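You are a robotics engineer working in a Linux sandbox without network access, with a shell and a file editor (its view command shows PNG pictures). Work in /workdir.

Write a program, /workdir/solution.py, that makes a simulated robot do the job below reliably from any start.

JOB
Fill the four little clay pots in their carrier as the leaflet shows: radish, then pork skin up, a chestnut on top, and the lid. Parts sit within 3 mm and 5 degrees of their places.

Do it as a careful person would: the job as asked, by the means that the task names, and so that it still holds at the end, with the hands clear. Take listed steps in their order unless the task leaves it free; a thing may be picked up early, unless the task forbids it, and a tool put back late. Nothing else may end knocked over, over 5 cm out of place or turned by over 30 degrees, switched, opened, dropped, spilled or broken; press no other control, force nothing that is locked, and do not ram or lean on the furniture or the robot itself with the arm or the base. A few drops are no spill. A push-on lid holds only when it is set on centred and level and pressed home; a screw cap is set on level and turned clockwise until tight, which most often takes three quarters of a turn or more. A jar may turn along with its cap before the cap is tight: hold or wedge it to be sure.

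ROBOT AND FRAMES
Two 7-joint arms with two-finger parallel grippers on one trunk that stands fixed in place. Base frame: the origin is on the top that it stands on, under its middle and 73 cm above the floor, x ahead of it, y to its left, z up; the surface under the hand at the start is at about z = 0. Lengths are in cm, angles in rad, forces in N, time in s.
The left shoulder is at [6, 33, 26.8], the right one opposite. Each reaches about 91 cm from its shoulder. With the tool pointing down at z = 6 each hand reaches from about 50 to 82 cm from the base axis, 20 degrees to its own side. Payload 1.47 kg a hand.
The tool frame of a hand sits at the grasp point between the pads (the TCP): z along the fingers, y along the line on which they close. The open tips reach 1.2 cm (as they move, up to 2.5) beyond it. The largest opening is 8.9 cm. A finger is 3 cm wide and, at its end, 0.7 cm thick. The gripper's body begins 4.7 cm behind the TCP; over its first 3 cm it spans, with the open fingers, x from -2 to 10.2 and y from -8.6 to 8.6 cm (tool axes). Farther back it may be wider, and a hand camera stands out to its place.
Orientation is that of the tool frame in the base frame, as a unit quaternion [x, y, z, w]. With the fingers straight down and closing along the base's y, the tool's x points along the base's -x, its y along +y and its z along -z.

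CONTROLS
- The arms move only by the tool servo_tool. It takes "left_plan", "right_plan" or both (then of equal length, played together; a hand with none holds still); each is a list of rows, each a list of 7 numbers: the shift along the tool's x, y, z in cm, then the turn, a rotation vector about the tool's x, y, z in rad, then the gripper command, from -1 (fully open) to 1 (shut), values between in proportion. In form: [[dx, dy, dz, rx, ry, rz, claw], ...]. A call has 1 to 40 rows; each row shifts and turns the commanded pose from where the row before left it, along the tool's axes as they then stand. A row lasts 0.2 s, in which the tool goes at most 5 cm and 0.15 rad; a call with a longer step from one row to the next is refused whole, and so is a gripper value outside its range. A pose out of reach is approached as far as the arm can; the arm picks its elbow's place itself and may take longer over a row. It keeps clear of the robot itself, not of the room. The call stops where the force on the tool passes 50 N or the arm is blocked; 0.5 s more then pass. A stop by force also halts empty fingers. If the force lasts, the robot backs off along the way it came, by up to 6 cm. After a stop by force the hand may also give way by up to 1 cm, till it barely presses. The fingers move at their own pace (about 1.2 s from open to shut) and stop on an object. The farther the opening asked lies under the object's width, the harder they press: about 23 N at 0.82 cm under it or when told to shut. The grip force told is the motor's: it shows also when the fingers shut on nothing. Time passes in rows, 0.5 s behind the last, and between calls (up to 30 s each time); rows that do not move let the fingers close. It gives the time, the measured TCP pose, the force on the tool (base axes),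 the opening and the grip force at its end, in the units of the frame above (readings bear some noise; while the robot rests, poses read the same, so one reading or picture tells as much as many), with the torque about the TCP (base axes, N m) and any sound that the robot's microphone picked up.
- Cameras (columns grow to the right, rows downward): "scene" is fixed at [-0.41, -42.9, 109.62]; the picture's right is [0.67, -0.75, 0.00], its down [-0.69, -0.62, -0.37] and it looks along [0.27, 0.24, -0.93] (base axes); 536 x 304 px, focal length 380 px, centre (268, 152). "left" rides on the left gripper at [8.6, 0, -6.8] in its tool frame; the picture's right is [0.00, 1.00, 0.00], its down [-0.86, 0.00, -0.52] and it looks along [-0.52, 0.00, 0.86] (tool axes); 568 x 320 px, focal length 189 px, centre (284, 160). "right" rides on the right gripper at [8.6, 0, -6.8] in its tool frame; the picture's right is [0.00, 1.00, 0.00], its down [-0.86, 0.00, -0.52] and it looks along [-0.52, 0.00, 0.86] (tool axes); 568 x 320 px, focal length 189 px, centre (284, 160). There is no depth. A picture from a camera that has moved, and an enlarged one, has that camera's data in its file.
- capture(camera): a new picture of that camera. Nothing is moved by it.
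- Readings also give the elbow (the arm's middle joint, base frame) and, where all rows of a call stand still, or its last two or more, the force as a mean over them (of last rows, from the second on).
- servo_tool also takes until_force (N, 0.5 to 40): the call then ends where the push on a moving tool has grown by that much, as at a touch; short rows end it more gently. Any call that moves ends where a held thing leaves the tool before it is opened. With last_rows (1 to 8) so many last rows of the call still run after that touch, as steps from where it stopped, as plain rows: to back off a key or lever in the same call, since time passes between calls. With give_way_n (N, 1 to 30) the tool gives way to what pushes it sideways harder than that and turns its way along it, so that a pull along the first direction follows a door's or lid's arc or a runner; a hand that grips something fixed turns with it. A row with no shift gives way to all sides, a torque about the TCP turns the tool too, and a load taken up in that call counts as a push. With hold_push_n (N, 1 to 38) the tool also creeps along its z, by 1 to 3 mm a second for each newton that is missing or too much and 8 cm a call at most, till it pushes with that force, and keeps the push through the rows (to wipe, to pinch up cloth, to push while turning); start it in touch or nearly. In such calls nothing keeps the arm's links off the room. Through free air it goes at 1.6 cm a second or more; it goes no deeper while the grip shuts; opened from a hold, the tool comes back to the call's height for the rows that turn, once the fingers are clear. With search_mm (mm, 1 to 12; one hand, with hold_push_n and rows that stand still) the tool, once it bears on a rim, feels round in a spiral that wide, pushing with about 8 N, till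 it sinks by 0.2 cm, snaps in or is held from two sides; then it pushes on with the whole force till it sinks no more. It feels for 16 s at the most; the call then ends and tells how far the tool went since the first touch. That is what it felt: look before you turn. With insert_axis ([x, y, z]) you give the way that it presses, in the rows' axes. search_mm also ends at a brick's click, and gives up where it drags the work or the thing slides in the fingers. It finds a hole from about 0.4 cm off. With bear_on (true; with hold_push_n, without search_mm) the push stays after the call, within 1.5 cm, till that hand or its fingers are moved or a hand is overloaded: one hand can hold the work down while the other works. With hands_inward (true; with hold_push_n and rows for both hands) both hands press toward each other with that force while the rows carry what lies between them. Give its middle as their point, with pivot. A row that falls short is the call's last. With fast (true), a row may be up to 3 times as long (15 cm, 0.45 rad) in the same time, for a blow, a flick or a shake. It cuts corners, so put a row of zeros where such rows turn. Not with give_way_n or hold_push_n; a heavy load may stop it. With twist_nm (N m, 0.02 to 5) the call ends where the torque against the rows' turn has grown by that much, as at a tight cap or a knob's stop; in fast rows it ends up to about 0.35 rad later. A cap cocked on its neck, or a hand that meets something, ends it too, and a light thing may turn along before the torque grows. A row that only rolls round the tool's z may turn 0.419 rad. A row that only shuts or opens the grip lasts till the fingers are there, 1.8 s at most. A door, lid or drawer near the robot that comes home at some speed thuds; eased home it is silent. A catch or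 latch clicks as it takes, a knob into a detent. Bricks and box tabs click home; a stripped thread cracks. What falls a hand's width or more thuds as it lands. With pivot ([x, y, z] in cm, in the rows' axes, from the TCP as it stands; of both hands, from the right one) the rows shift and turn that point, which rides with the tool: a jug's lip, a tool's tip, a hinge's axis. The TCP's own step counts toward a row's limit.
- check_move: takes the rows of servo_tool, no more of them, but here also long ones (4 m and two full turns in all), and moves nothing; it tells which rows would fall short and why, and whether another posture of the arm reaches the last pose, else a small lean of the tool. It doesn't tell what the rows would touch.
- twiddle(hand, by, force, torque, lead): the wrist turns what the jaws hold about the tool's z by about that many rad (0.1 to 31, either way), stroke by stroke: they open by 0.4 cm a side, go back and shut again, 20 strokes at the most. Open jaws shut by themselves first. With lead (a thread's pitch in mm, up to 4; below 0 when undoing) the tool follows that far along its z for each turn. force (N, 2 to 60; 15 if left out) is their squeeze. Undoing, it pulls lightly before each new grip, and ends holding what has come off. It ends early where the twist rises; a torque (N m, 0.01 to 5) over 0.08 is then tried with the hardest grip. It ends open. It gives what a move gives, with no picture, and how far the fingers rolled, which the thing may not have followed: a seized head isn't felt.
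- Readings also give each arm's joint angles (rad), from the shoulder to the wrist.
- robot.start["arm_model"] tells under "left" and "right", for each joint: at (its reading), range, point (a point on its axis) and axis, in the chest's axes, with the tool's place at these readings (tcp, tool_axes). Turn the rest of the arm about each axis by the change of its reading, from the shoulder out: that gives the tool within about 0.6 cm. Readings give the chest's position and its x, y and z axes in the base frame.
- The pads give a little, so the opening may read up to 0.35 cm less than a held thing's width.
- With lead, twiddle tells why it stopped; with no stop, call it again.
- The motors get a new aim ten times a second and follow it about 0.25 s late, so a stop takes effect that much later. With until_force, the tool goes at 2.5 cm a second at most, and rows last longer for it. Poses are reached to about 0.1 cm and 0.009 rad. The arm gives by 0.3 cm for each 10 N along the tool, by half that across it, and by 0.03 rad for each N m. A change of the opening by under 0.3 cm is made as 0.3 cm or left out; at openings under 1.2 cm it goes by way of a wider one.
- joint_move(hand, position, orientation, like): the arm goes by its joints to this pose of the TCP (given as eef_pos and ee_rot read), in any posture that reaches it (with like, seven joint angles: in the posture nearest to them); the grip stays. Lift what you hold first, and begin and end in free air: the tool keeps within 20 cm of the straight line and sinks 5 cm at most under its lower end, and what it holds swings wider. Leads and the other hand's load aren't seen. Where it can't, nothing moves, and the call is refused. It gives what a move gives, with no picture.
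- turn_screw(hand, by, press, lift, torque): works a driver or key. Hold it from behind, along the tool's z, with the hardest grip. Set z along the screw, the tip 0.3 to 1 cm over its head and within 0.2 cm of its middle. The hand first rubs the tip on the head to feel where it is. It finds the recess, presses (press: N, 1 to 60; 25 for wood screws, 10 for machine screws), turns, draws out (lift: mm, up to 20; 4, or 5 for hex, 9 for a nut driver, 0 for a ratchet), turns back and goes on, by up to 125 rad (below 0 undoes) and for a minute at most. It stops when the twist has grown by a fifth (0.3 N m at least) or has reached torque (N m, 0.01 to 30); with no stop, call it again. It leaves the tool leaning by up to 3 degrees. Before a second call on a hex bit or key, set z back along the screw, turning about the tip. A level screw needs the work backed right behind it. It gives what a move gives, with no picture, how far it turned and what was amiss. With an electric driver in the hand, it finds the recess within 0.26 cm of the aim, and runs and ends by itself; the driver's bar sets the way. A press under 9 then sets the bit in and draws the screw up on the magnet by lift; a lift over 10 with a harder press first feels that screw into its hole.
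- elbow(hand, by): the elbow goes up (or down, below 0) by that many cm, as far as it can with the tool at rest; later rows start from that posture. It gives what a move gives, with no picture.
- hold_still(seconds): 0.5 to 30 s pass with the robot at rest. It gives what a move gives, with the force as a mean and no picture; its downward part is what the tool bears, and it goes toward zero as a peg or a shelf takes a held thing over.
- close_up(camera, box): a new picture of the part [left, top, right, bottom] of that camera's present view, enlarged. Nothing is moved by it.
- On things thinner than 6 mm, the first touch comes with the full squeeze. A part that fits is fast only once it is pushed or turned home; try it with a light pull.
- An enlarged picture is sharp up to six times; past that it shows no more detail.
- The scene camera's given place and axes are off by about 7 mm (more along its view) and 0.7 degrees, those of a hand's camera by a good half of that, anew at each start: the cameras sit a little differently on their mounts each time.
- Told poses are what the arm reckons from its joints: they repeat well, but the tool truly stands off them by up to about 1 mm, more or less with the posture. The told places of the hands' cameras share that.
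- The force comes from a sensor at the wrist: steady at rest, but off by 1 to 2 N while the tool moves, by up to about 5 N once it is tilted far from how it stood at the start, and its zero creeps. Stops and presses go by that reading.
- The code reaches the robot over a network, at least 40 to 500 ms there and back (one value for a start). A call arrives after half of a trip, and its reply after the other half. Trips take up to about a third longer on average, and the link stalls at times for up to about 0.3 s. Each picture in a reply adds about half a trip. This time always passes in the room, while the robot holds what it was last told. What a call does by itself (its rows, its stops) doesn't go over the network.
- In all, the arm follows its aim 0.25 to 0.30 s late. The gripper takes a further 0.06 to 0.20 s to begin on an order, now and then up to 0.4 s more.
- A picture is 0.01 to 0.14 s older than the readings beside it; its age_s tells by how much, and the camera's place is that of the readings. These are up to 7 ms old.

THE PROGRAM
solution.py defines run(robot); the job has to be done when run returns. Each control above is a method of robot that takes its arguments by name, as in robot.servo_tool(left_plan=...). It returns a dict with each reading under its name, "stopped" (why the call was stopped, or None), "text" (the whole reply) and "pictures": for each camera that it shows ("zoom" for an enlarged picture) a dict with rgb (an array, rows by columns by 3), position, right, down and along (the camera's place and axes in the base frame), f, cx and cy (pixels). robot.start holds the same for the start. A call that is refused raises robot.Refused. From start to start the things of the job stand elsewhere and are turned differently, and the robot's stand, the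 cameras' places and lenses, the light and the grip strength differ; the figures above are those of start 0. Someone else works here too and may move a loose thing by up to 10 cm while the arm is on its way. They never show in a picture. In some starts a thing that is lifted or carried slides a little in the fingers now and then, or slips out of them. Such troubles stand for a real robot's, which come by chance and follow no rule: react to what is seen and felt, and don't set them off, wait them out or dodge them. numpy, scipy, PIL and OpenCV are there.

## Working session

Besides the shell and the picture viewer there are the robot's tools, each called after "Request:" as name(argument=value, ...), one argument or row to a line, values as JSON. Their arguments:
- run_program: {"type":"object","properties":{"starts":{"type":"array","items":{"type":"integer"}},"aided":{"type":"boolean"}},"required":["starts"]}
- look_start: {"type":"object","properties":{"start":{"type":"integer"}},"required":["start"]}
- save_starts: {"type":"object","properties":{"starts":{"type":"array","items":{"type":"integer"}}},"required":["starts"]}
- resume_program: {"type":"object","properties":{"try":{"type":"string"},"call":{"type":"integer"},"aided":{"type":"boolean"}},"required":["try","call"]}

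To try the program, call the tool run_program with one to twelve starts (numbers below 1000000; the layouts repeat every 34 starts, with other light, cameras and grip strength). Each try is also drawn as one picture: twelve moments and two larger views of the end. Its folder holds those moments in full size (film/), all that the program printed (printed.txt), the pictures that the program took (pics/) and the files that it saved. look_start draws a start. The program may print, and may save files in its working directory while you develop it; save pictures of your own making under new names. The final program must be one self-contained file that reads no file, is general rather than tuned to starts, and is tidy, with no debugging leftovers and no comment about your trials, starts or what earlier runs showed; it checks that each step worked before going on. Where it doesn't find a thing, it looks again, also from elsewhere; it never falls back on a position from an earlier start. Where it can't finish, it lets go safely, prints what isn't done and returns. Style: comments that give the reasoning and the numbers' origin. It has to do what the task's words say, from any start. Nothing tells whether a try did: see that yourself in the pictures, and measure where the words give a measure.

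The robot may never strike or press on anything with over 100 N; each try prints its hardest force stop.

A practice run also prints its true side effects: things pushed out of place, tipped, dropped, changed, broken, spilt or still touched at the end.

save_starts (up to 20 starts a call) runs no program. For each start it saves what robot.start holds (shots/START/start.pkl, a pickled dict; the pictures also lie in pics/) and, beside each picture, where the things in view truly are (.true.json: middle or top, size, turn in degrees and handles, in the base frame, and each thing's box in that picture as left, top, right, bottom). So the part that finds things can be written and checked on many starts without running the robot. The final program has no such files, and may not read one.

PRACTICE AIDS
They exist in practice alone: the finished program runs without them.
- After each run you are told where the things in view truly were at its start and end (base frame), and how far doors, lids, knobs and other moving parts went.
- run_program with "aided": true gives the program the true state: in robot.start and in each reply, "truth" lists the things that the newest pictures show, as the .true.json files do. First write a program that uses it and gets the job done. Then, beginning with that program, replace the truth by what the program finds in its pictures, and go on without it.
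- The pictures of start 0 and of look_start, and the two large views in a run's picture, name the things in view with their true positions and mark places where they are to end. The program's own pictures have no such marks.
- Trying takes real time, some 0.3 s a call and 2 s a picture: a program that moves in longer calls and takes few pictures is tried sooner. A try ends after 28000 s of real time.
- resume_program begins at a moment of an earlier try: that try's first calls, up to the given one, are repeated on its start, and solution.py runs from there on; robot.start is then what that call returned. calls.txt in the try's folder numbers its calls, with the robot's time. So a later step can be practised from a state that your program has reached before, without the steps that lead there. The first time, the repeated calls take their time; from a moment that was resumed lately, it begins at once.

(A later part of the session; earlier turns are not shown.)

```bash
cd /workdir/dev; ls; wc -l src/*.py; cat build.sh; cat src/c_motion.py
```

```text
_res.py
_x.py
build.sh
cal0.py
cal1.py
cal2.py
col.py
debug.py
drops.py
e1.py
e10.py
e2.py
e3.py
e4.py
e5.py
e6.py
e7.py
e8.py
e9.py
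ed.py
exp1.py
exp_a.py
exp_drag.py
exp_go.py
exp_nut.py
exp_one.py
exp_post.py
exp_survey.py
feat.py
g.py
hov.pkl
img
layouts.txt
lib0.py
mkresume.py
mont.py
montage.py
mount0.pkl
mount1.pkl
nut.npy
nut.py
plotlay.py
prof.py
rep.py
shape.py
slides.py
smoke.py
sol.py
src
src_v22
src_v34
st.py
sum.sh
t1.py
t10.py
t11.py
t12.npy
t12.py
t2.py
t3.py
t4.py
t5.py
t6.py
t7.py
t8.py
t9.py
thaw.py
topple.py
tr.py
tri.py
vis0.py
   230 src/a_shapes.py
   482 src/b_vision.py
   436 src/c_motion.py
   886 src/d_job.py
  2034 total
#!/bin/bash
# usage: build.sh [final|dev] [extra]
cd /workdir/dev
cat src/*.py > sol.py
if [ "$1" = final ]; then grep -v '# DBG$' sol.py > ../solution.py; else cat sol.py $2 debug.py > ../solution.py; fi
python3 -c "import ast;ast.parse(open('../solution.py').read())"


# ---------------------------------------------------------------- moving

DOWN = np.diag([-1.0, 1.0, -1.0])
GAP = 1.6           # to keep above things: on the move, the hand sags by up to half of this
WALL = 14.0         # the window sill begins this far behind the leaflet's foot


def pointing(heading, pitch=0.0):
    """Tool axes: fingers down, the camera looking along `heading`, the fingers leaning that way."""
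    return about_z(heading) @ DOWN @ turn((0, -pitch, 0))


def heading_of(T):
    return yaw_of(T[:3, :3] @ DOWN)


def skin(body, spacing):
    """Points spread over the faces of a convex body."""
    found = []
    for corners in body[ConvexHull(body).simplices]:
        n = int(norm(corners - np.roll(corners, 1, 0)).max() / spacing) + 1
        shares = grid(range(n + 1), range(n + 1)) / n
        shares = shares[shares.sum(1) < 1.001]
        found.append(corners[0] + shares @ (corners[1:] - corners[0]))
    points = np.vstack(found)
    return points[np.unique(np.round(points / spacing * 1.5), axis=0, return_index=True)[1]]


@lru_cache(maxsize=None)
def hand_skin(width):
    bodies = hand_bodies(width)
    return np.vstack(bodies + [skin(b, 0.8 if b[:, 2].max() > 0 else 2.0) for b in bodies])


@lru_cache(maxsize=None)
def kind_skin(kind):
    return np.vstack([kind.points] + [skin(solid, 1.0) for solid in kind.solids])


@lru_cache(maxsize=None)
def kind_faces(kind):
    return [ConvexHull(solid).equations for solid in kind.solids]


def goes_round(kind, grip, hold):
    """Whether the hand, coming along its fingers, gets to this hold touching only with its pads."""
    clouds = [hand_skin(grip.opening) - (0, 0, back) for back in (0, 1, 2, 3)]
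    points = apply(hold, np.vstack(clouds + [hand_skin(round(grip.width + 0.8, 1))]))
    points = points[norm(points - kind.middle) < 7]
    return not any(((points @ faces[:, :3].T + faces[:, 3]).max(1) < 0.2).any()
                   for faces in kind_faces(kind))


class Terrain:
    """A height map of all that the hand must stay above."""
    CELL, CORNER, SHAPE = 0.2, np.array([-30.0, -110.0]), (600, 1100)
    TALL = 200

    def __init__(self, things, leaflet, bases):
        self.heights, self.grown = np.zeros(self.SHAPE, np.float32), {}
        self.mouths = [t.T[:2, 3] for t in things if t.kind is POT]
        x = self.CORNER[0] + self.CELL * np.arange(self.SHAPE[0])[:, None]
        y = self.CORNER[1] + self.CELL * np.arange(self.SHAPE[1])[None]
        solids = [apply(t.T, solid) for t in things for solid in t.kind.solids]
        for solid in sorted(solids, key=lambda s: s[:, 2].max()):
            cells = np.round((solid[:, :2] - self.CORNER) / self.CELL).astype(np.int32)
            cv2.fillConvexPoly(self.heights, cv2.convexHull(cells[:, ::-1].copy()),
                               float(solid[:, 2].max()))
        behind, beside = x - leaflet[0], abs(y - leaflet[1]) - LEAFLET_HALF
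        slope = np.clip((behind + 0.4) / LEAFLET_RUN, 0, LEAFLET_TOP + 1) * (beside < 1.5)
        self.heights = np.maximum(self.heights, slope + self.TALL * (behind > WALL)).astype("f4")
        for base in bases:      # the arms' feet are 6.3 in radius
            self.heights[np.hypot(x - base[0], y - base[1]) < 6.8] = self.TALL

    def under(self, points, margin):
        """The greatest height within `margin` of each point."""
        if margin not in self.grown:
            size = 2 * round(margin / self.CELL) + 1
            disc = cv2.getStructuringElement(cv2.MORPH_ELLIPSE, (size, size))
            self.grown[margin] = cv2.dilate(self.heights, disc)
        cells = np.round((points[..., :2] - self.CORNER) / self.CELL).astype(int)
        cells = np.clip(cells, 0, np.array(self.SHAPE) - 1)
        return self.grown[margin][cells[..., 0], cells[..., 1]]

    def overlap(self, poses, cloud, margin, floor=0.0):
        """How far each pose has to rise for the cloud to be clear (below 0: its room to sink)."""
        points = cloud @ np.swapaxes(poses[..., :3, :3], -1, -2) + poses[..., None, :3, 3]
        return (np.maximum(self.under(points, margin), floor) - points[..., 2]).max(-1)


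class Arm:
    """One arm: where it can go, and smooth moves that end where they should."""

    def __init__(self, robot, side):
        self.robot, self.side = robot, side
        model = robot.start["arm_model"][side]
        self.shoulder = np.array(model["point"][0]) + robot.start["chest position"]
        self.sense = -np.sign(model["axis"][0][2])      # of the last joint against the heading
        self.opening = 8.9
        self.load = None            # what it holds, in the tool frame
        self.grip = None            # and how
        self.lost = None            # what has just slipped out, where it was at that moment
        self.mount = np.zeros(6)    # its camera's error in place and turn
        self.wood = None            # the top's colour as its camera shows it
        self.saw_carrier = None     # where it found the carrier while it measured `mount`
        self.read(robot.start)
        picture = robot.start["pictures"][side]
        self.eye = inverse(self.T) @ View(picture, self.mount, 0).told
        self.lens = picture["f"], np.array([picture["cx"], picture["cy"]])

    def read(self, reply, aim=None):
        def reading(name):
            return reply[f"{self.side}_{name}"]

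        self.T = pose(reading("eef_pos"), Rotation.from_quat(reading("ee_rot")).as_matrix())
        self.width, self.pinch = reading("width"), reading("finger_force")
        self.joints, self.elbow = np.array(reading("joint angles")), np.array(reading("elbow"))
        # Rows go on from the pose last commanded, which the arm holds to about 0.5 mm.
        self.aim = self.T
        if aim is not None:
            off, twist = aim[:3, 3] - self.T[:3, 3], turn_vector(self.T[:3, :3].T @ aim[:3, :3])
            self.aim = pose(self.T[:3, 3] + off * 0.06 / max(norm(off), 0.06),
                            self.T[:3, :3] @ turn(twist * 0.005 / max(norm(twist), 0.005)))

    # The wrist lies 24.7 behind the TCP, and the forearm ends 7.6 beside it.  Upper arm and
    # forearm span 64.9 when straight and 13.1 when folded; a little less with the elbow swung out.
    # The last joint cannot turn the heading through the arm's own bearing.

    def wrist(self, T):
        return T[..., :3, 3] - 24.7 * T[..., :3, 2] - self.shoulder

    def bearing(self, points):
        return np.arctan2(points[..., 1] - self.shoulder[1], points[..., 0] - self.shoulder[0])

    def twist(self, T):
        x, y, _ = self.wrist(T)
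        return (heading_of(T) - np.arctan2(y, x)) % (2 * PI)

    def span(self, T):
        wrist = self.wrist(T)
        along = np.sum(wrist * T[..., :3, 2], -1)
        return np.hypot(np.sqrt(np.maximum(norm(wrist) ** 2 - along ** 2, 0)) - 7.6, along)

    def cramp(self, T):
        """By how much a pose is too near for the arm to take it with its elbow up."""
        return np.maximum(np.maximum(15 - self.span(T), 19 - norm(self.wrist(T)[..., :2])), 0)

    def strain(self, T):
        """A cost for poses near the limits, where a small error may make them impossible."""
        return 0.9 * self.cramp(T) + 6 * max(abs(self.twist(T) - PI) - (PI - 0.6), 0)

    def in_range(self, poses):
        return np.all((self.cramp(poses) < 5) & (self.span(poses) < 63.3))

    def reaches(self, T):
        return self.in_range(T) and abs(self.twist(T) - PI) < PI - 0.3

    def present_twist(self):
        roll = PI + self.sense * self.joints[6]
        return roll + wrap(self.twist(self.aim) - roll)

    def cloud(self):
        points = hand_skin(round(self.width, 1))
        if self.load:
            points = np.vstack([points, apply(self.load.T, kind_skin(self.load.kind))])
        return points

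    def curve(self, start, twist, goal, via):
        """Poses from start to goal, bent toward `via`, the wrist turning within its range."""
        ends = np.array([start, goal])
        wrists = self.wrist(ends)
        bearings = self.bearing(ends[:, :3, 3])
        offsets = (twist, self.twist(goal)) + wrap(np.arctan2(wrists[:, 1], wrists[:, 0]) - bearings)
        a, b = ends[:, :3, 3]
        via = np.r_[via, (a[2] + b[2]) / 2]
        lean, last = (about_z(-heading_of(T)) @ T[:3, :3] for T in ends)
        tipping = turn_vector(lean.T @ last)
        count = int(max((norm(via - a) + norm(b - via)) / 0.8,
                        np.hypot(np.ptp(offsets), norm(tipping)) / 0.08)) + 4
        t = np.linspace(0, 1, count)[:, None]
        places = (1 - t) ** 2 * a + 2 * t * (1 - t) * via + t ** 2 * b
        headings = self.bearing(places) + offsets[0] + (offsets[1] - offsets[0]) * t[:, 0]
        poses = np.tile(np.eye(4), (count, 1, 1))
        poses[:, :3, :3] = turn(headings[:, None] * (0, 0, 1)) @ lean @ turn(t * tipping)
        poses[:, :3, 3] = places
        return poses

    def crossing(self, start, twist, goal, terrain):
        """The best path from above the start to above the goal, or None.

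        A load travels just above what lies in its way, and round tall things where it can,
        so that it has not far to fall.  The empty hand keeps well clear of everything."""
        cloud, middle = self.cloud(), (start[:2, 3] + goal[:2, 3]) / 2
        spread = np.linspace(-36, 36, 9) if apart(start, goal) > 3 else [0]
        vias = sorted(middle + grid(spread, spread), key=lambda via: norm(via - middle))
        for margin, gap in ((0.8, GAP) if self.load else (1.4, GAP + 0.6), (0.2, GAP)):
            best, least = None, np.inf
            for via in vias:
                path = self.curve(start, twist, goal, via)
                along = np.r_[0, np.cumsum(norm(np.diff(path[:, :2, 3], axis=0)))]
                if along[-1] > least or not self.in_range(path):
                    continue
                z = path[:, 2, 3].copy()
                need = z + terrain.overlap(path, cloud, margin, RIM) + gap
                # A hand that is within the margin of something tall has only to get away from it.
                leaving = np.cumprod(need > Terrain.TALL / 2).astype(bool) & (along < 4)
                need[leaving] = z[leaving]
                if self.load:
                    z[1:-1] = z.min()
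                    need = np.maximum(need, z)
                # No dips between obstacles.  The arm cuts corners by up to a row's length,
                # so each climb ends 3 cm early, and none is steeper than 45 degrees.
                need = np.minimum(np.maximum.accumulate(need),
                                  np.maximum.accumulate(need[::-1])[::-1])
                need = (need - np.maximum(abs(along - along[:, None]) - 3, 0)).max(1)
                path[:, 2, 3] = np.maximum(z, need)
                toll = 1 + 3 * self.cramp(path) + (path[:, 2, 3] - z) * (0.4 if self.load else 0.05)
                if self.load:
                    toll += self.hazard(path, terrain)
                cost = np.sum(toll[1:] * np.diff(along))
                if cost < least and path[:, 2, 3].max() < 50 and self.in_range(path):
                    best, least = path, cost
            if best is not None:
                return best
        return None

    def route(self, stops, terrain):
        """Legs (up, across, ..., down) that pass over these poses and end at the last, or None."""
        start, twist, legs = self.aim, self.present_twist(), [[self.aim]]
        for goal in stops:
            path = self.crossing(start, twist, goal, terrain)
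            if path is None:
                return None
            legs += [np.array([legs[-1][-1], path[0]]), path]
            start, twist = goal, self.twist(goal)
        return legs[1:] + [np.array([legs[-1][-1], stops[-1]])]

    def stops(self, goal, detour):
        """Between the mast and the arms' feet there is no room to turn.  Detour 1 leaves and
        enters there straight from ahead; detour 2 also passes well in front of the shoulder."""
        def in_the_open(T, twist):
            out = pose(np.maximum(T[:3, 3], (27, -np.inf, 0)), T[:3, :3])
            twist += wrap(self.twist(out) - twist)
            out[:3, :3] = about_z(np.clip(twist, 0.5, 2 * PI - 0.5) - twist) @ out[:3, :3]
            return [out] * bool(T[0, 3] < 25)

        if detour == 0:
            return [goal]
        height = max(self.aim[2, 3], goal[2, 3])
        hub = pose((self.shoulder[0] + 32, self.shoulder[1], height),
                   pointing((self.present_twist() + self.twist(goal)) / 2))
        return in_the_open(self.aim, self.present_twist()) + [hub] * (detour == 2) \
            + in_the_open(goal, self.twist(goal)) + [goal]

    def hazard(self, path, terrain):
        """A load is kept from over other pots, and from other people's things at both sides."""
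        places = (path @ self.load.T)[:, :2, 3]
        ends = places[[0, -1]]
        toll = np.maximum(abs(places[:, 1] - ends[:, 1].mean()) - np.ptp(ends[:, 1]) / 2 - 6, 0)
        for mouth in terrain.mouths:
            if norm(ends - mouth).min() > 3:
                toll += 4 * (norm(places - mouth) < 5.5)
        return toll

    def rows(self, poses):
        claw = float(np.clip(1 - self.opening / 4.45, -1, 1))
        steps = [inverse(a) @ b for a, b in zip([self.aim] + list(poses), poses)]
        return [[*map(float, s[:3, 3]), *map(float, turn_vector(s[:3, :3])), claw] for s in steps]

    def allows(self, legs, then):
        """Whether the arm itself says that it can follow these legs, and then go on to some poses."""
        # A call takes 40 rows: up to 4 crossings of 8, 5 steps up or down, and 3 more poses.
        poses = [leg[i] for leg in legs for i in np.unique(np.linspace(0, len(leg) - 1, 9).astype(int))[1:]]
        try:
            reply = self.robot.check_move(**{f"{self.side}_plan": self.rows(poses + then)})
        except self.robot.Refused:
            return False
        return "every row is in reach" in reply["text"]

    def play(self, poses, **stops):
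        """One call.  Gives the reason if it was stopped; a load that has gone is a setback."""
        reply = self.robot.servo_tool(**{f"{self.side}_plan": self.rows(poses)}, **stops)
        self.read(reply, None if reply["stopped"] else poses[-1])
        if self.load and not self.holds():
            print("slip at", np.round(apply(self.T, self.load.middle), 1), self.width, self.pinch, reply["stopped"])  # DBG
            self.lost, self.load = self.carried(), None
            raise Setback(f"the {self.lost.kind.name} slipped out of the fingers")
        return reply["stopped"]

    def holds(self):
        # The motor also tells a force when the fingers are shut on nothing.
        return self.pinch > 1.5 and self.width > 0.6 * self.grip.width

    def carried(self):
        return Thing(self.load.kind, self.T @ self.load.T, self.load.score)

    def follow(self, legs):
        """Goes along the legs, easing in and out of each: 5 cm and 0.15 rad a row at most."""
        speed, call = 3.0 if self.load else 4.7, []
        for leg in legs:
            steps = [inverse(a) @ b for a, b in zip(leg, leg[1:])]
            turns = np.array([turn_vector(step[:3, :3]) for step in steps])
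            shifts = np.array([step[:3, 3] for step in steps])
            effort = np.r_[0, np.cumsum(np.maximum(norm(shifts) / speed, norm(turns) / 0.14))]
            if effort[-1] < 0.004:
                continue
            parts = int(effort[-1] / 24) + 1
            count = int(1.5 * effort[-1] / parts) + 2
            for part in range(parts):
                t = np.arange(1, count + 1) / count
                at = np.interp((part + t * t * (3 - 2 * t)) / parts * effort[-1],
                               effort, np.arange(len(leg)))
                k = np.minimum(at.astype(int), len(steps) - 1)
                piece = [leg[i] @ pose(s * shifts[i], turn(s * turns[i])) for i, s in zip(k, at - k)]
                if len(call) + count >= 40:
                    self.run(call)
                    call = []
                call += piece + piece[-1:]      # one row at rest: the arm follows a row late
        if call:
            self.run(call)

    def run(self, poses):
        stopped = self.play(poses)
        if stopped or norm(self.T[:3, 3] - poses[-1][:3, 3]) > 0.6:
            raise Setback(f"the {self.side} arm did not get there ({stopped})")

    def straight(self, goal):
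        self.follow([np.array([self.aim, goal])])

    def back_off(self, goal):
        """Goes straight toward the goal, as far as the arm can."""
        try:
            self.straight(goal)
        except Setback as setback:
            print("Held up:", setback)

    def swung(self):
        """Turns of the wrist and poses near the foot swing the elbow aside, and there it stays."""
        forward = about_z(self.bearing(self.wrist(self.T) + self.shoulder))
        return abs((self.elbow - self.shoulder) @ forward[:, 1]) > 11 and self.span(self.T) > 15

    def flipped(self):
        """A strong lean can leave the wrist bent the other way, where it has far less range."""
        return abs(self.joints[4]) > 1.6 or self.joints[5] < 0

    def attempt(self, ways, terrain):
        """A way is a list of poses.  Goes to the beginning of the first way that the arm
        can follow to its end, and gives that way, or None."""
        for detour in range(3):
            for way in ways[:6 if detour else 16]:
                stops = self.stops(way[0], detour)
                legs = len(stops) > bool(detour) and self.route(stops, terrain)
                if legs and self.allows(legs, way[1:]):
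                    print("detour", detour) if detour else 0  # DBG
                    self.follow(legs)
                    return way
        return None

    def stand_aside(self, bearing, terrain):
        """Goes out to the arm's own side, 45 from the shoulder, where the upper arm stands
        upright, and there brings the joints back to their plain posture."""
        bearing *= np.sign(self.shoulder[1])
        place = self.shoulder * (1, 1, 0) + about_z(bearing) @ (45, 0, 34)
        twists = np.clip(self.present_twist(), 1, 2 * PI - 1), PI
        if not self.attempt([[pose(place, pointing(bearing + t))] for t in twists], terrain):
            return False
        plain = np.array([-self.sense * bearing, 0, 0, 1.8, 0, 1.4,
                          self.sense * (self.twist(self.T) - PI)])
        print("aside", self.side, "%.1f" % bearing, np.round(self.joints, 1))  # DBG
        for share in (1, 0.5, 1):       # a long way round may have to be made in two goes
            if abs(plain - self.joints)[:3].max() < 0.3 and not self.flipped():
                break
            like = self.joints + share * (plain - self.joints)
            with suppress(self.robot.Refused):
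                self.read(self.robot.joint_move(
                    hand=self.side, position=self.T[:3, 3].tolist(), like=like.tolist(),
                    orientation=Rotation.from_matrix(self.T[:3, :3]).as_quat().tolist()))
        print("   now", np.round(self.joints, 1))  # DBG
        return True

    def travel(self, ways, terrain):
        """`attempt`, with an empty hand also after putting the arm's posture right."""
        if self.load or not ways:
            return self.attempt(ways, terrain)
        if self.swung():
            self.read(self.robot.elbow(hand=self.side, by=40), self.aim)
        if self.swung() or self.flipped():
            self.stand_aside(0.9, terrain)
        way = self.attempt(ways, terrain)
        if way is None and abs(self.joints[2]) > 0.8 and self.stand_aside(0.9, terrain):
            way = self.attempt(ways, terrain)
        return way

    def feel(self, goal, step, force):
        """Goes straight to the goal in short rows; true if it touched something on the way."""
        start = self.aim
        shift, twist = goal[:3, 3] - start[:3, 3], turn_vector(start[:3, :3].T @ goal[:3, :3])
        count = min(int(max(norm(shift) / step, norm(twist) / 0.05)) + 1, 40)
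        poses = [pose(start[:3, 3] + t * shift, start[:3, :3] @ turn(t * twist))
                 for t in np.arange(1, count + 1) / count]
        touched = bool(self.play(poses, until_force=force))
        if not touched and norm(self.T[:3, 3] - goal[:3, 3]) > 0.6:
            raise Setback(f"the {self.side} arm fell short")
        return touched

    def jaws(self, opening):
        self.opening = opening
        self.play([self.aim])

    def grasp(self, grip):
        """Shuts the jaws by the least steps that they make, till they hold."""
        self.grip = grip
        for step in range(3):
            self.jaws(max(grip.squeeze - 0.3 * step, 0))
            if self.pinch > 2.8:
                break
        return self.holds() and abs(self.width - grip.width) < 0.35

    def snap(self, point=None, radius=None):
        """A picture: the whole view, or enlarged so as to show `radius` round a point."""
        if point is None:
            picture = self.robot.capture(camera=self.side)["pictures"][self.side]
        else:
            focal, centre = self.lens
            around = apply(inverse(self.T @ self.eye), point) + ring(radius, 0, 4)
            pixels = centre + focal * around[:, :2] / np.maximum(around[:, 2:], 1)
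            half = np.clip((np.ptp(pixels, axis=0) / 2 / centre).max(), 1 / 6, 1) * centre
            middle = np.clip((pixels.max(0) + pixels.min(0)) / 2, half, 2 * centre - half)
            box = [int(round(v)) for v in (*(middle - half), *(middle + half))]
            picture = self.robot.close_up(camera=self.side, box=box)["pictures"]["zoom"]
        if self.wood is None:
            self.wood = wood_tones(View(picture, self.mount, 0))
        hand = [apply(self.T, body) for body in hand_bodies(self.width)[:6]]
        return View(picture, self.mount, self.wood, hand)
```

```bash
cd /workdir/dev; sed -n 1,480p src/d_job.py
```

```text
# ---------------------------------------------------------------- the job

# Ways to look at a thing: (pitch of the hand, angle of the line of sight from the fingers' axis).
# The fingers hide what lies beyond 0.6, and the picture ends at -0.16.
FROM_ABOVE = [(-0.3, 0.33), (0, 0.25), (0.3, 0.25)]
ASLANT = [(0, 0.54), (0.3, 0.45), (-0.3, 0.58)]
HEADINGS = np.arange(24) * PI / 12

# Where an arm looks for parts: ahead of the carrier's middle, and out to the arm's own side.
LOOKOUTS = [(10, 20), (-7, 30), (8, 42), (-12, 10), (14, 0), (-10, -12), (8, -25)]

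# Leaning farther than this, the hand's housing or its camera would come down on the top.
LEANS = -1.05, 0.6

# The job allows 0.3 and 5 degrees; the pictures measure to about 0.08 and 1 degree.
SHIFT_LIMIT, TURN_LIMIT = 0.2, np.radians(3.3)


class Job:
    def __init__(self, robot):
        self.robot = robot
        self.arms = {side: Arm(robot, side) for side in ("left", "right")}
        self.arm = self.arms["right"]
        self.carrier = None
        self.leaflet = None                     # the middle of its foot
        self.loose = []                         # the parts that are not in place
        self.stacks = [[] for _ in RECESSES]    # those that are, from the pot up
        self.unchecked = []                     # recesses whose top part has to be looked at
        self.measured = set()                   # (side, recess) where that arm knows the pot
        self.corrections = Counter()            # by (kind, recess)
        self.duds = []                          # loose parts with which nothing could be done
        self.mishaps = []                       # parts as they were last seen before going astray
        self.leads = []                         # those of them that have yet to be followed up
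        self.origin = None                      # the hand's pose when it took its load
        self.doubt = False                      # whether the carrier may have been moved
        self.alarms = set()                     # (kind, recess) for which that was thought before
        self.kind = POT                         # what is being put in
        self.swap_arms = False                  # whether the less handy arm has to do it
        # A picture that shows nothing of use can leave a fit without data: that is a setback too.
        self.setbacks = Setback, robot.Refused, ValueError, cv2.error

    # ---- what is where

    def things(self):
        placed = list(itertools.chain(*self.stacks))
        return [self.carrier] * bool(self.carrier) + placed + self.loose

    def terrain(self, without=()):
        # Till the leaflet has been found, the hands only go back, away from it.
        leaflet = (90, 0) if self.leaflet is None else self.leaflet
        return Terrain([t for t in self.things() if t not in without], leaflet,
                       [arm.shoulder for arm in self.arms.values()] + [(0, 0)])

    def masks(self, views, thing):
        others = self.things() + ([self.arm.carried()] if self.arm.load else [])
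        return [view.free_of(others, thing) for view in views]

    def surface(self, places, views):
        """Height of what a thing would lie on at these places: top, tray, carrier or recess."""
        around = np.zeros(len(places))
        for view in views:
            pixels = view.project(places[:, None] * (1, 1, 0) + ring(2.7, TRAY, 8))
            around = np.maximum(around, sample(view.colours["tray"], pixels).mean(1))
        local = apply(inverse(self.carrier.T), places)[:, :2]
        sunk = norm(local[:, None] - RECESSES[:, :2]).min(1) < 2.0
        return np.where(abs(local).max(1) < 10.6, 2.0 - sunk, TRAY * (around > 0.35))

    def target(self, kind, recess):
        """Where a part belongs.  A pot has 0.27 of play in its recess: the lid has to follow
        it, and the food goes halfway, so that it is central to both."""
        T = self.carrier.T @ pose(RECESSES[recess])
        if kind is not POT:
            T[:2, 3] += (self.stacks[recess][0].T - T)[:2, 3] * (1 if kind is LID else 0.5)
        T[2, 3] = kind.seat
        return T

    def waiting(self, kind):
        """The recesses where this kind of part comes next."""
        return [i for i, stack in enumerate(self.stacks) if len(stack) == STEPS.index(kind)]

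    def next_kind(self):
        return next((kind for kind in STEPS if self.waiting(kind)), None)

    def lose(self, thing):
        self.mishaps.append(thing)
        self.leads.append(thing)

    def failures(self, thing):
        return sum(d.kind is thing.kind and apart(d.T, thing.T) < 1.5 for d in self.duds)

    def astray(self, thing):
        """Whether a part lies where one of its kind may have fallen."""
        return any(m.kind is thing.kind and apart(m.T, thing.T) < 18 for m in self.mishaps)

    # ---- looking

    def camera_poses(self, point, ways, distance, headings=None):
        """Hand poses that see the point from this far, the handiest first."""
        arm, terrain, cloud, found = self.arm, self.terrain(), hand_skin(8.9), []
        if headings is None:
            headings = np.r_[heading_of(arm.aim), HEADINGS]
        for (rank, (pitch, angle)), heading in itertools.product(enumerate(ways), headings):
            R = pointing(heading, pitch)
            sight = np.array([-np.sin(angle), 0, np.cos(angle)])
            for back in (0, 3, 6, 10):
                T = pose(point - R @ (arm.eye[:3, 3] + (distance + back) * sight), R)
                if arm.reaches(T) and not arm.cramp(T) and terrain.overlap(T, cloud, 1.4, RIM) < -GAP:
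                    line = point - np.arange(5, distance)[:, None] * (R @ sight)
                    hidden = (terrain.under(line, 0.2) > line[:, 2]).any()
                    swing = abs(arm.twist(T) - arm.present_twist())
                    found.append((swing + 2 * rank + back / 3 + 3 * hidden, T))
                    break
        return cheapest_first(found)

    def view_from(self, poses, point=None, radius=None):
        """A list of one picture, from the first of these poses that works; else an empty one."""
        if self.arm.travel([[T] for T in poses], self.terrain()) is None:
            return []
        if self.arm.opening < 8.9:
            self.arm.jaws(8.9)
        return [self.arm.snap(point, radius)]

    def look(self, thing, *ways_in_turn, spare=1.0):
        """Enlarged pictures of a thing, one for each list of ways."""
        kind, views = thing.kind, []
        for ways in ways_in_turn:
            views += self.view_from(self.camera_poses(thing.middle, ways, 13 + kind.radius),
                                    thing.middle, norm(kind.points - kind.middle).max() + spare)
        if not views:
            raise OutOfReach(f"found no way to look at the {kind.name}")
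        return views

    def wide_view(self, point, distance=38):
        ways = [(-0.3, 0.4), (0, 0.4), (0.3, 0.4)]
        return self.view_from(self.camera_poses(np.r_[point[:2], 0], ways, distance))

    def fit_carrier(self, views):
        masks = self.masks(views, self.carrier)
        return fit(self.carrier, views, masks, ON_A_SURFACE, (0.6, 0.4, 0.3))

    def carrier_stays(self, views):
        """In place, 0.55 to 0.9 of the outline of carrier and pots lies on edges in the
        pictures; a centimetre or more away, 0.2 to 0.4 of it does."""
        seen = [fit(thing, views, self.masks(views, thing), IN_PLACE, (0.3, 0.15))
                for thing in [self.carrier] + [stack[0] for stack in self.stacks if stack]]
        print("stays %.2f" % (sum(t.score * t.extent for t in seen) / max(sum(t.extent for t in seen), 1)))  # DBG
        return sum((thing.score - 0.47) * thing.extent for thing in seen) > 0

    def spot_carrier(self, views, centre, yaw):
        """Searches these pictures for the carrier, within 25 cm and 45 degrees of a guess."""
        probes = carrier_probes([bool(stack) for stack in self.stacks])
        far, near = np.arange(-25, 25, 0.7), np.arange(-1, 1.1, 0.25)
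        wide = grid(centre[0] + far[abs(far) < 16], centre[1] + far, yaw + np.arange(-6, 7) * 0.12)
        (x, y, yaw), _ = best_placing(views, probes, wide)
        (x, y, yaw), value = best_placing(views, probes, grid(x + near, y + near, yaw + near / 10))
        print("carrier", np.round([x, y, np.degrees(yaw), value], 2))  # DBG
        if value > 0.6:
            self.move_carrier(pose((x, y, 0), about_z(yaw)))
            self.move_carrier(self.fit_carrier(views).T)
        return value > 0.6

    def check_carrier(self):
        """Finds the carrier, wherever it may have been moved to, and measures it anew."""
        old, views = self.carrier.T, []
        for aside in (0, 12, -12):
            views += self.wide_view(old[:2, 3] + (0, aside))
            if not views:
                continue
            if self.carrier_stays(views) or self.spot_carrier(views, old[:2, 3], yaw_of(old)):
                self.detect(views)
                seen = self.fit_carrier(self.look(self.carrier, FROM_ABOVE, ASLANT))
                print("carrier anew", show(seen), "moved %.2f" % apart(seen.T, old))  # DBG
                moved = apart(seen.T, old) > 0.1 or abs(wrap(yaw_of(seen.T) - yaw_of(old))) > 0.01
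                self.move_carrier(seen.T if moved else old)
                self.measured.clear()
                self.doubt = seen.score < 0.4
                if not self.doubt:
                    return
        raise Setback("the carrier is not in sight")

    def move_carrier(self, T):
        """What stands in the carrier moves with it."""
        T = pose(T[:3, 3] * (1, 1, 0), about_z(yaw_of(T)))
        for thing in itertools.chain(*self.stacks):
            thing.T = T @ inverse(self.carrier.T) @ thing.T
        self.carrier = Thing(CARRIER, T)

    def spot_leaflet(self, views):
        """From above the fingers hide its ends, so it is also looked at from the front."""
        x, y = self.carrier.T[:2, 3]
        for aside in (-8, 8):
            poses = self.camera_poses(np.array([x + 20, y + aside, 0]), [(0.5, 0.25), (0.3, 0.3)], 42,
                                      (0.1, -0.2, 0.4))
            views = views + self.view_from(poses)
        near = grid(np.arange(x + 8, x + 40, 0.4), np.arange(y - 25, y + 25, 0.5), (0,))
        (x, y, _), value = best_placing(views, leaflet_probes(), near)
        print("leaflet", np.round([x, y, value], 2))  # DBG
        found = value > 1.55    # the true place scores 2 or more, its best rival 1.5
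        if found:
            self.leaflet = (x, y)
        return found

    def detect(self, views, wanted=None):
        """Brings the list of loose parts up to date, as far as these pictures show them."""
        if not views:
            return
        x, y = self.leaflet
        places = grid(np.arange(-8, x + WALL, 0.5), np.arange(y - 65, y + 60, 0.5), (0,))
        places = places[(places[:, 0] < x - 1) | (abs(places[:, 1] - y) > LEAFLET_HALF + 1)]
        masks = [view.free.copy() for view in views]
        for view, free in zip(views, masks):
            view.paint(free, on_leaflet((-LEAFLET_HALF, LEAFLET_HALF), (0, LEAFLET_TOP)) + (x, y, 0), 0.8)
            for thing in itertools.chain(*self.stacks):
                view.paint(free, apply(thing.T, thing.kind.points), 0.2)
        found = []
        for kind in STEPS:
            if all(len(stack) > STEPS.index(kind) for stack in self.stacks):
                continue
            hint = np.zeros(len(places), bool)
            for view, free in zip(views, masks):
                pixels = view.project(places + kind.middle + (0, 0, TRAY))
                hint |= view.sees(pixels, free) & (sample(view.colours[kind.colour], pixels) > 0.6)
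            spots = places[hint]
            if len(spots) == 0:
                continue
            spots[:, 2] = self.surface(spots, views)
            attitudes = [about_z(yaw_of(self.carrier.T))]
            if kind is wanted and any(m.kind is kind for m in self.mishaps):    # it may be on its side
                attitudes += [about_z(k * PI / 4) @ turn((PI / 2, 0, 0)) for k in range(4)]
            for rank, R in enumerate(attitudes):
                origins = spots - R @ kind.middle * (1, 1, 0) - (0, 0, (kind.points @ R[2]).min())
                values = match_views(kind, R, origins, views, masks)[0] - 0.1 * bool(rank)
                while values.max() > 0.4:
                    k = values.argmax()
                    found.append(Thing(kind, pose(origins[k], R), values[k]))
                    values[norm(spots - spots[k]) < 1.5 * kind.radius] = 0
        kept, steps = [], (-0.7, 0, 0.7)
        for old in self.loose:
            clear = [np.minimum(a, b) for a, b in zip(masks, self.masks(views, old))]
            near = old.T[:3, 3] + grid(steps, steps, (0,))
            values, shown = match_views(old.kind, old.T[:3, :3], near, views, clear)
            if shown.min() < 0.8:
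                kept.append(old)
            elif values.max() > 0.4:
                old.score = (old.score + values.max()) / 2
                kept.append(old)
            elif self.promise(old) > 1.05:
                self.mishaps.append(old)        # someone has moved it

        def rank(thing):
            """Big parts explain their pixels first: a bit of a lid looks much like pork."""
            return thing.score + 0.1 * thing.kind.radius + 0.15 * (thing in kept) \
                + 0.25 * (thing.kind is wanted)

        self.loose = []
        pots = [stack[0] for stack in self.stacks if stack]
        for thing in sorted(kept + found, key=rank, reverse=True):
            if any(apart(thing.T, t.T) < 0.75 * (thing.kind.radius + t.kind.radius)
                   for t in self.loose + pots):
                continue
            value, _ = match_views(thing.kind, thing.T[:3, :3], thing.T[None, :3, 3], views, masks)
            if thing in kept or value[0] > 0.4:
                self.loose.append(thing)
                for view, free in zip(views, masks):
                    view.paint(free, apply(thing.T, thing.kind.points), 0.3)

    def lookouts(self):
        side = np.sign(self.arm.shoulder[1])
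        return self.carrier.T[:2, 3] + np.array(LOOKOUTS) * (1, side)

    # ---- getting ready

    def park(self):
        """The arm swings out and back: only then is its shoulder's housing clear of the work."""
        terrain = self.terrain()
        if not any([self.arm.stand_aside(bearing, terrain) for bearing in (1.2, 2.2)]):
            raise Setback(f"could not park the {self.arm.side} arm")

    def take_arm(self, side):
        old, new = self.arm, self.arms[side]
        if new is not old:
            self.park()
            self.arm = new
            # Each arm reckons its place up to 1 mm off, so each goes by its own measurement.
            if old.saw_carrier is not None and new.saw_carrier is not None:
                bias = new.saw_carrier - old.saw_carrier
                self.move_carrier(pose(bias * (norm(bias) < 0.3)) @ self.carrier.T)

    def find_station(self):
        """The hands go up and back, where nothing stands, and the left one looks ahead."""
        for arm in (self.arms["right"], self.arms["left"]):
            x, y, _ = arm.aim[:3, 3]
            arm.back_off(pose((min(x, 38), y, 33), arm.aim[:3, :3]))
        self.take_arm("left")
        views = []
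        for y in (-5, -17, 10):
            self.arm.wood = None
            views += self.view_from(self.camera_poses(np.array([30, y, 0]), [(-0.2, 0.4)], 42, (0.1, 0.5)))
            # Of the carrier's four equal turns, the leaflet's has the ears running left to right.
            if views and self.spot_carrier(views, (30, y), -PI / 2) and self.spot_leaflet(views):
                return self.detect(views)
        raise Setback("the carrier and the leaflet are not in sight")

    def calibrate(self):
        """Six looks at the empty carrier, from three sides and two heights, off its middle."""
        arm, views = self.arm, []
        if arm.wood is None:
            self.detect(self.wide_view(self.carrier.T[:2, 3] + (0, -10)))
        centre = self.carrier.T[:3, 3] + (0, 0, 2)
        stations = [(1.3, 30, 0.5, 8), (3.1, 30, 0.35, -8), (4.9, 30, 0.5, 7),
                    (4.9, 22, 0.4, -5), (3.1, 22, 0.45, 5), (1.3, 22, 0.4, -5)]
        for twist, distance, angle, aside in stations[::1 if arm.present_twist() < PI else -1]:
            heading = arm.bearing(centre) + twist
            point = centre + about_z(heading) @ (0, aside, 0)
            poses = self.camera_poses(point, [(0, angle)], distance, heading + np.array([0, 0.5, -0.5]))
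            views += self.view_from(poses, centre, 10)
        if len(views) < 4:
            raise Setback("could not get round the carrier")
        mount, T, share = fit_mount(views, self.carrier)
        print("mount", arm.side, np.round(mount, 4), np.round(T[:2, 3], 2), np.degrees(yaw_of(T)), share)  # DBG
        if share < 0.85:
            self.doubt = True
            raise Setback("the pictures of the carrier do not agree")
        arm.mount, arm.saw_carrier = mount, T[:3, 3]
        self.move_carrier(T)
        self.detect([view for spot in self.lookouts()[:2] for view in self.wide_view(spot, 40)])

    # ---- taking a part

    def promise(self, thing):
        """Other people's things can look like a part, but lie far out, and not on a tray."""
        likely = self.astray(thing) or (abs(thing.T[2, 3] - TRAY) < 0.25) == (thing.kind in FOOD)
        return thing.score - 0.004 * apart(thing.T, self.carrier.T) + 0.5 * likely \
            - 0.4 * self.failures(thing)

    def choose(self, kind):
        """Of as many likely parts as are still needed, the nearest."""
        found = sorted((t for t in self.loose if t.kind is kind), key=self.promise, reverse=True)
        found = [t for t in found[:len(self.waiting(kind))]
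                 if self.promise(t) > min(0.8, self.promise(found[0]) - 0.01)]
        return min(found, key=lambda t: apart(t.T, self.carrier.T), default=None)

    def find_part(self, kind):
        """A loose part of this kind as it lies now; looks all round if none is likely."""
        guess, centre = self.choose(kind), self.carrier.T[:2, 3]
        views = self.wide_view(centre if guess is None else (centre + guess.T[:2, 3]) / 2, 34)
        if not (views and self.carrier_stays(views)):
            self.check_carrier()
        self.detect(views)
        for spot in self.lookouts():
            guess = self.choose(kind)
            if guess and self.promise(guess) > 0.8:
                break
            self.detect(self.wide_view(spot, 30), kind)
        guess = self.choose(kind)
        if guess is None or self.promise(guess) < 0.8:
            for mishap in self.mishaps[::-1]:
                if mishap.kind is kind and self.failures(mishap) < 2:
                    self.duds.append(mishap)
                    self.leads.append(mishap)
                    raise Setback(f"a {kind.name} is still lost")
        if guess is None:
            raise OutOfReach(f"no {kind.name} is in sight")
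        return guess

    def examine(self, guess):
        """The exact pose of a loose part, and the close pictures that show it."""
        kind = guess.kind
        if tilt_of(guess.T) > 0.12:
            self.lose(guess)
            raise Setback(f"the {kind.name} does not stand upright")
        views = self.look(guess, FROM_ABOVE, ASLANT, spare=2.2 if kind is CHESTNUT else 1)
        thing = locate(guess, views, self.masks(views, guess))
        print("examine", show(guess), show(thing))  # DBG
        self.loose.remove(guess)
        floor = self.surface(thing.T[None, :3, 3], views)[0]
        colour = match_views(kind, thing.T[:3, :3], thing.T[None, :3, 3], views)[0][0]
        print("   skin %.2f" % skin_side(thing, views) if kind is PORK else "  ", "match %.2f floor %.2f" % (colour, thing.T[2, 3] - floor))  # DBG
        # A flat look-alike fits only by sinking into the top.
        genuine = thing.score > kind.sure and colour > 0.55 and thing.T[2, 3] > -0.22
        if not genuine or kind is PORK and skin_side(thing, views) < 0:
            if self.promise(guess) > 1.05 or self.astray(guess) and not self.failures(guess):
                self.lose(guess)
            raise Setback(f"the {kind.name} does not lie as it seemed to")
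        if abs(thing.T[2, 3] - floor) < 0.25:
            thing.T[2, 3] = floor
        self.loose.append(thing)
        return thing, views

    def room(self, T, width, terrain):
        """The widest margin that the hand keeps all round at this pose; 0 if it does not fit."""
        if not self.arm.reaches(T):
            return 0
        return next((m for m in (1.4, 0.6, 0.2) if terrain.overlap(T, hand_skin(width), m) < 0), 0)

    def set_downs(self, held, target, terrain, twist):
        """(cost, hand pose) for each way to put a thing, held like this, on its target."""
        arm, kind, found = self.arm, held.kind, []
        if kind.period:
            turns = np.arange(0, 2 * PI - 0.1, kind.period)
        else:
            headings = np.r_[HEADINGS, arm.bearing(target[:3, 3]) + twist]
            turns = headings - heading_of(inverse(held.T)) - yaw_of(target)
        for angle in turns:
            T = target @ pose(R=about_z(angle)) @ inverse(held.T)
            room = self.room(T, kind.grips[0].release, terrain)
            if room:
                found.append((0.5 * abs(arm.twist(T) - twist) + 0.3 / room + arm.strain(T), T))
        return found

    def grasps(self, thing, recess, views):
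        """Ways (above, round it) to take a thing so that it can be put in its place, best first."""
        arm, kind, grip, found = self.arm, thing.kind, thing.kind.grips[0], []
        stack, target = self.stacks[recess], self.target(kind, recess)
        terrain = self.terrain([thing] + (stack if apart(thing.T, target) < 1.5 else []))
        at_target = self.terrain([thing] + stack)
        # Leaning the fingers takes the wrist out from the arm's foot.  A pot's bore allows little.
        for pitch in (0, 0.12, -0.12) if kind in FOOD else (0, 0.3, -0.3, 0.55, -0.55):
            for yaw in grip.yaws:
                hold = grip.hold(yaw, pitch)
                T = thing.T @ hold
                room = self.room(T, grip.opening, terrain)
                ways = room and self.set_downs(Thing(kind, inverse(hold)), target, at_target, arm.twist(T))
                if not ways:
                    continue
                cost = 0.3 * abs(arm.twist(T) - arm.present_twist()) + 0.3 / room + arm.strain(T) \
                    + min(cost for cost, _ in ways) + abs(pitch) * (14 if kind in FOOD else 6)
                if kind is POT:
                    cost += abs(wrap(np.radians(yaw), PI))
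                if kind is CHESTNUT:    # the tips go below the tray's rim: best along the tray
                    corners = apply(T, grid((-2, 2), (-3.3, 3.3), (2,)))
                    cost -= 3 * np.mean([sample(v.colours["tray"], v.project(corners)) for v in views])
                rise = pose(thing.T[:3, 2] * (kind.height - grip.touch + grip.depth + 3.3))
                found.append((cost, [rise @ T, T]))
            if len(found) >= 4 and min(cost for cost, _ in found) < 2.5:
                break
        return cheapest_first(found)

    def pick(self, thing, grip, ways):
        arm, kind = self.arm, thing.kind
        arm.opening = grip.opening
        way = arm.travel(ways, self.terrain())
        if way is None:
            raise OutOfReach(f"found no way to take the {kind.name}")
        hover, grasp = way
        if abs(arm.width - grip.opening) > 0.3:
            arm.jaws(grip.opening)
        if arm.feel(grasp, 0.5, 3):
            short, back = norm(arm.T[:3, 3] - grasp[:3, 3]), (hover - grasp)[:3, 3]
            print("touch at pick", np.round(arm.T[:3, 3] - grasp[:3, 3], 2))  # DBG
            if short > 0.45:
                arm.back_off(hover)
                raise Setback(f"the fingers met something on their way to the {kind.name}")
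            arm.straight(pose(back * (short + 0.12) / norm(back)) @ grasp)    # a rim: grip higher
        taken = arm.grasp(grip)
        print("gripped", kind.name, arm.width, arm.pinch, "at", np.round(arm.T[:3, 3], 2))  # DBG
        load = Thing(kind, inverse(arm.T) @ thing.T, thing.score)
        across = apply(load.T, kind.solids[0])[:, 1]
        load.T[1, 3] -= (across.min() + across.max()) / 2       # the jaws centre it
        if not (taken and self.sees_load(load)):
            arm.jaws(grip.opening)
            arm.back_off(hover)
            raise Setback(f"the fingers did not get hold of the {kind.name}")
        self.loose.remove(thing)
        self.leads = [lead for lead in self.leads if lead is not thing]
        arm.load, self.origin = load, arm.aim

    def sees_load(self, load):
        """Whether the part sits between the pads as it should."""
        arm = self.arm
        guess = Thing(load.kind, arm.T @ load.T)
        view = arm.snap(guess.middle, 4.5 if load.kind in FOOD else 6)
        seen = fit(guess, [view], [view.free], (0.5, 0.03, 0.5, 0.01, 0.15, 0.05),
                   (0.3, 0.2, 0.12, 0.1), arm.T[:3, :3])
        print("held", load.kind.name, np.round((seen.middle - guess.middle) @ arm.T[:3, :3], 2), "score %.2f" % seen.score)  # DBG
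        return seen.score > 0.2 and norm(seen.middle - guess.middle) < 0.7

    # ---- setting it down
```

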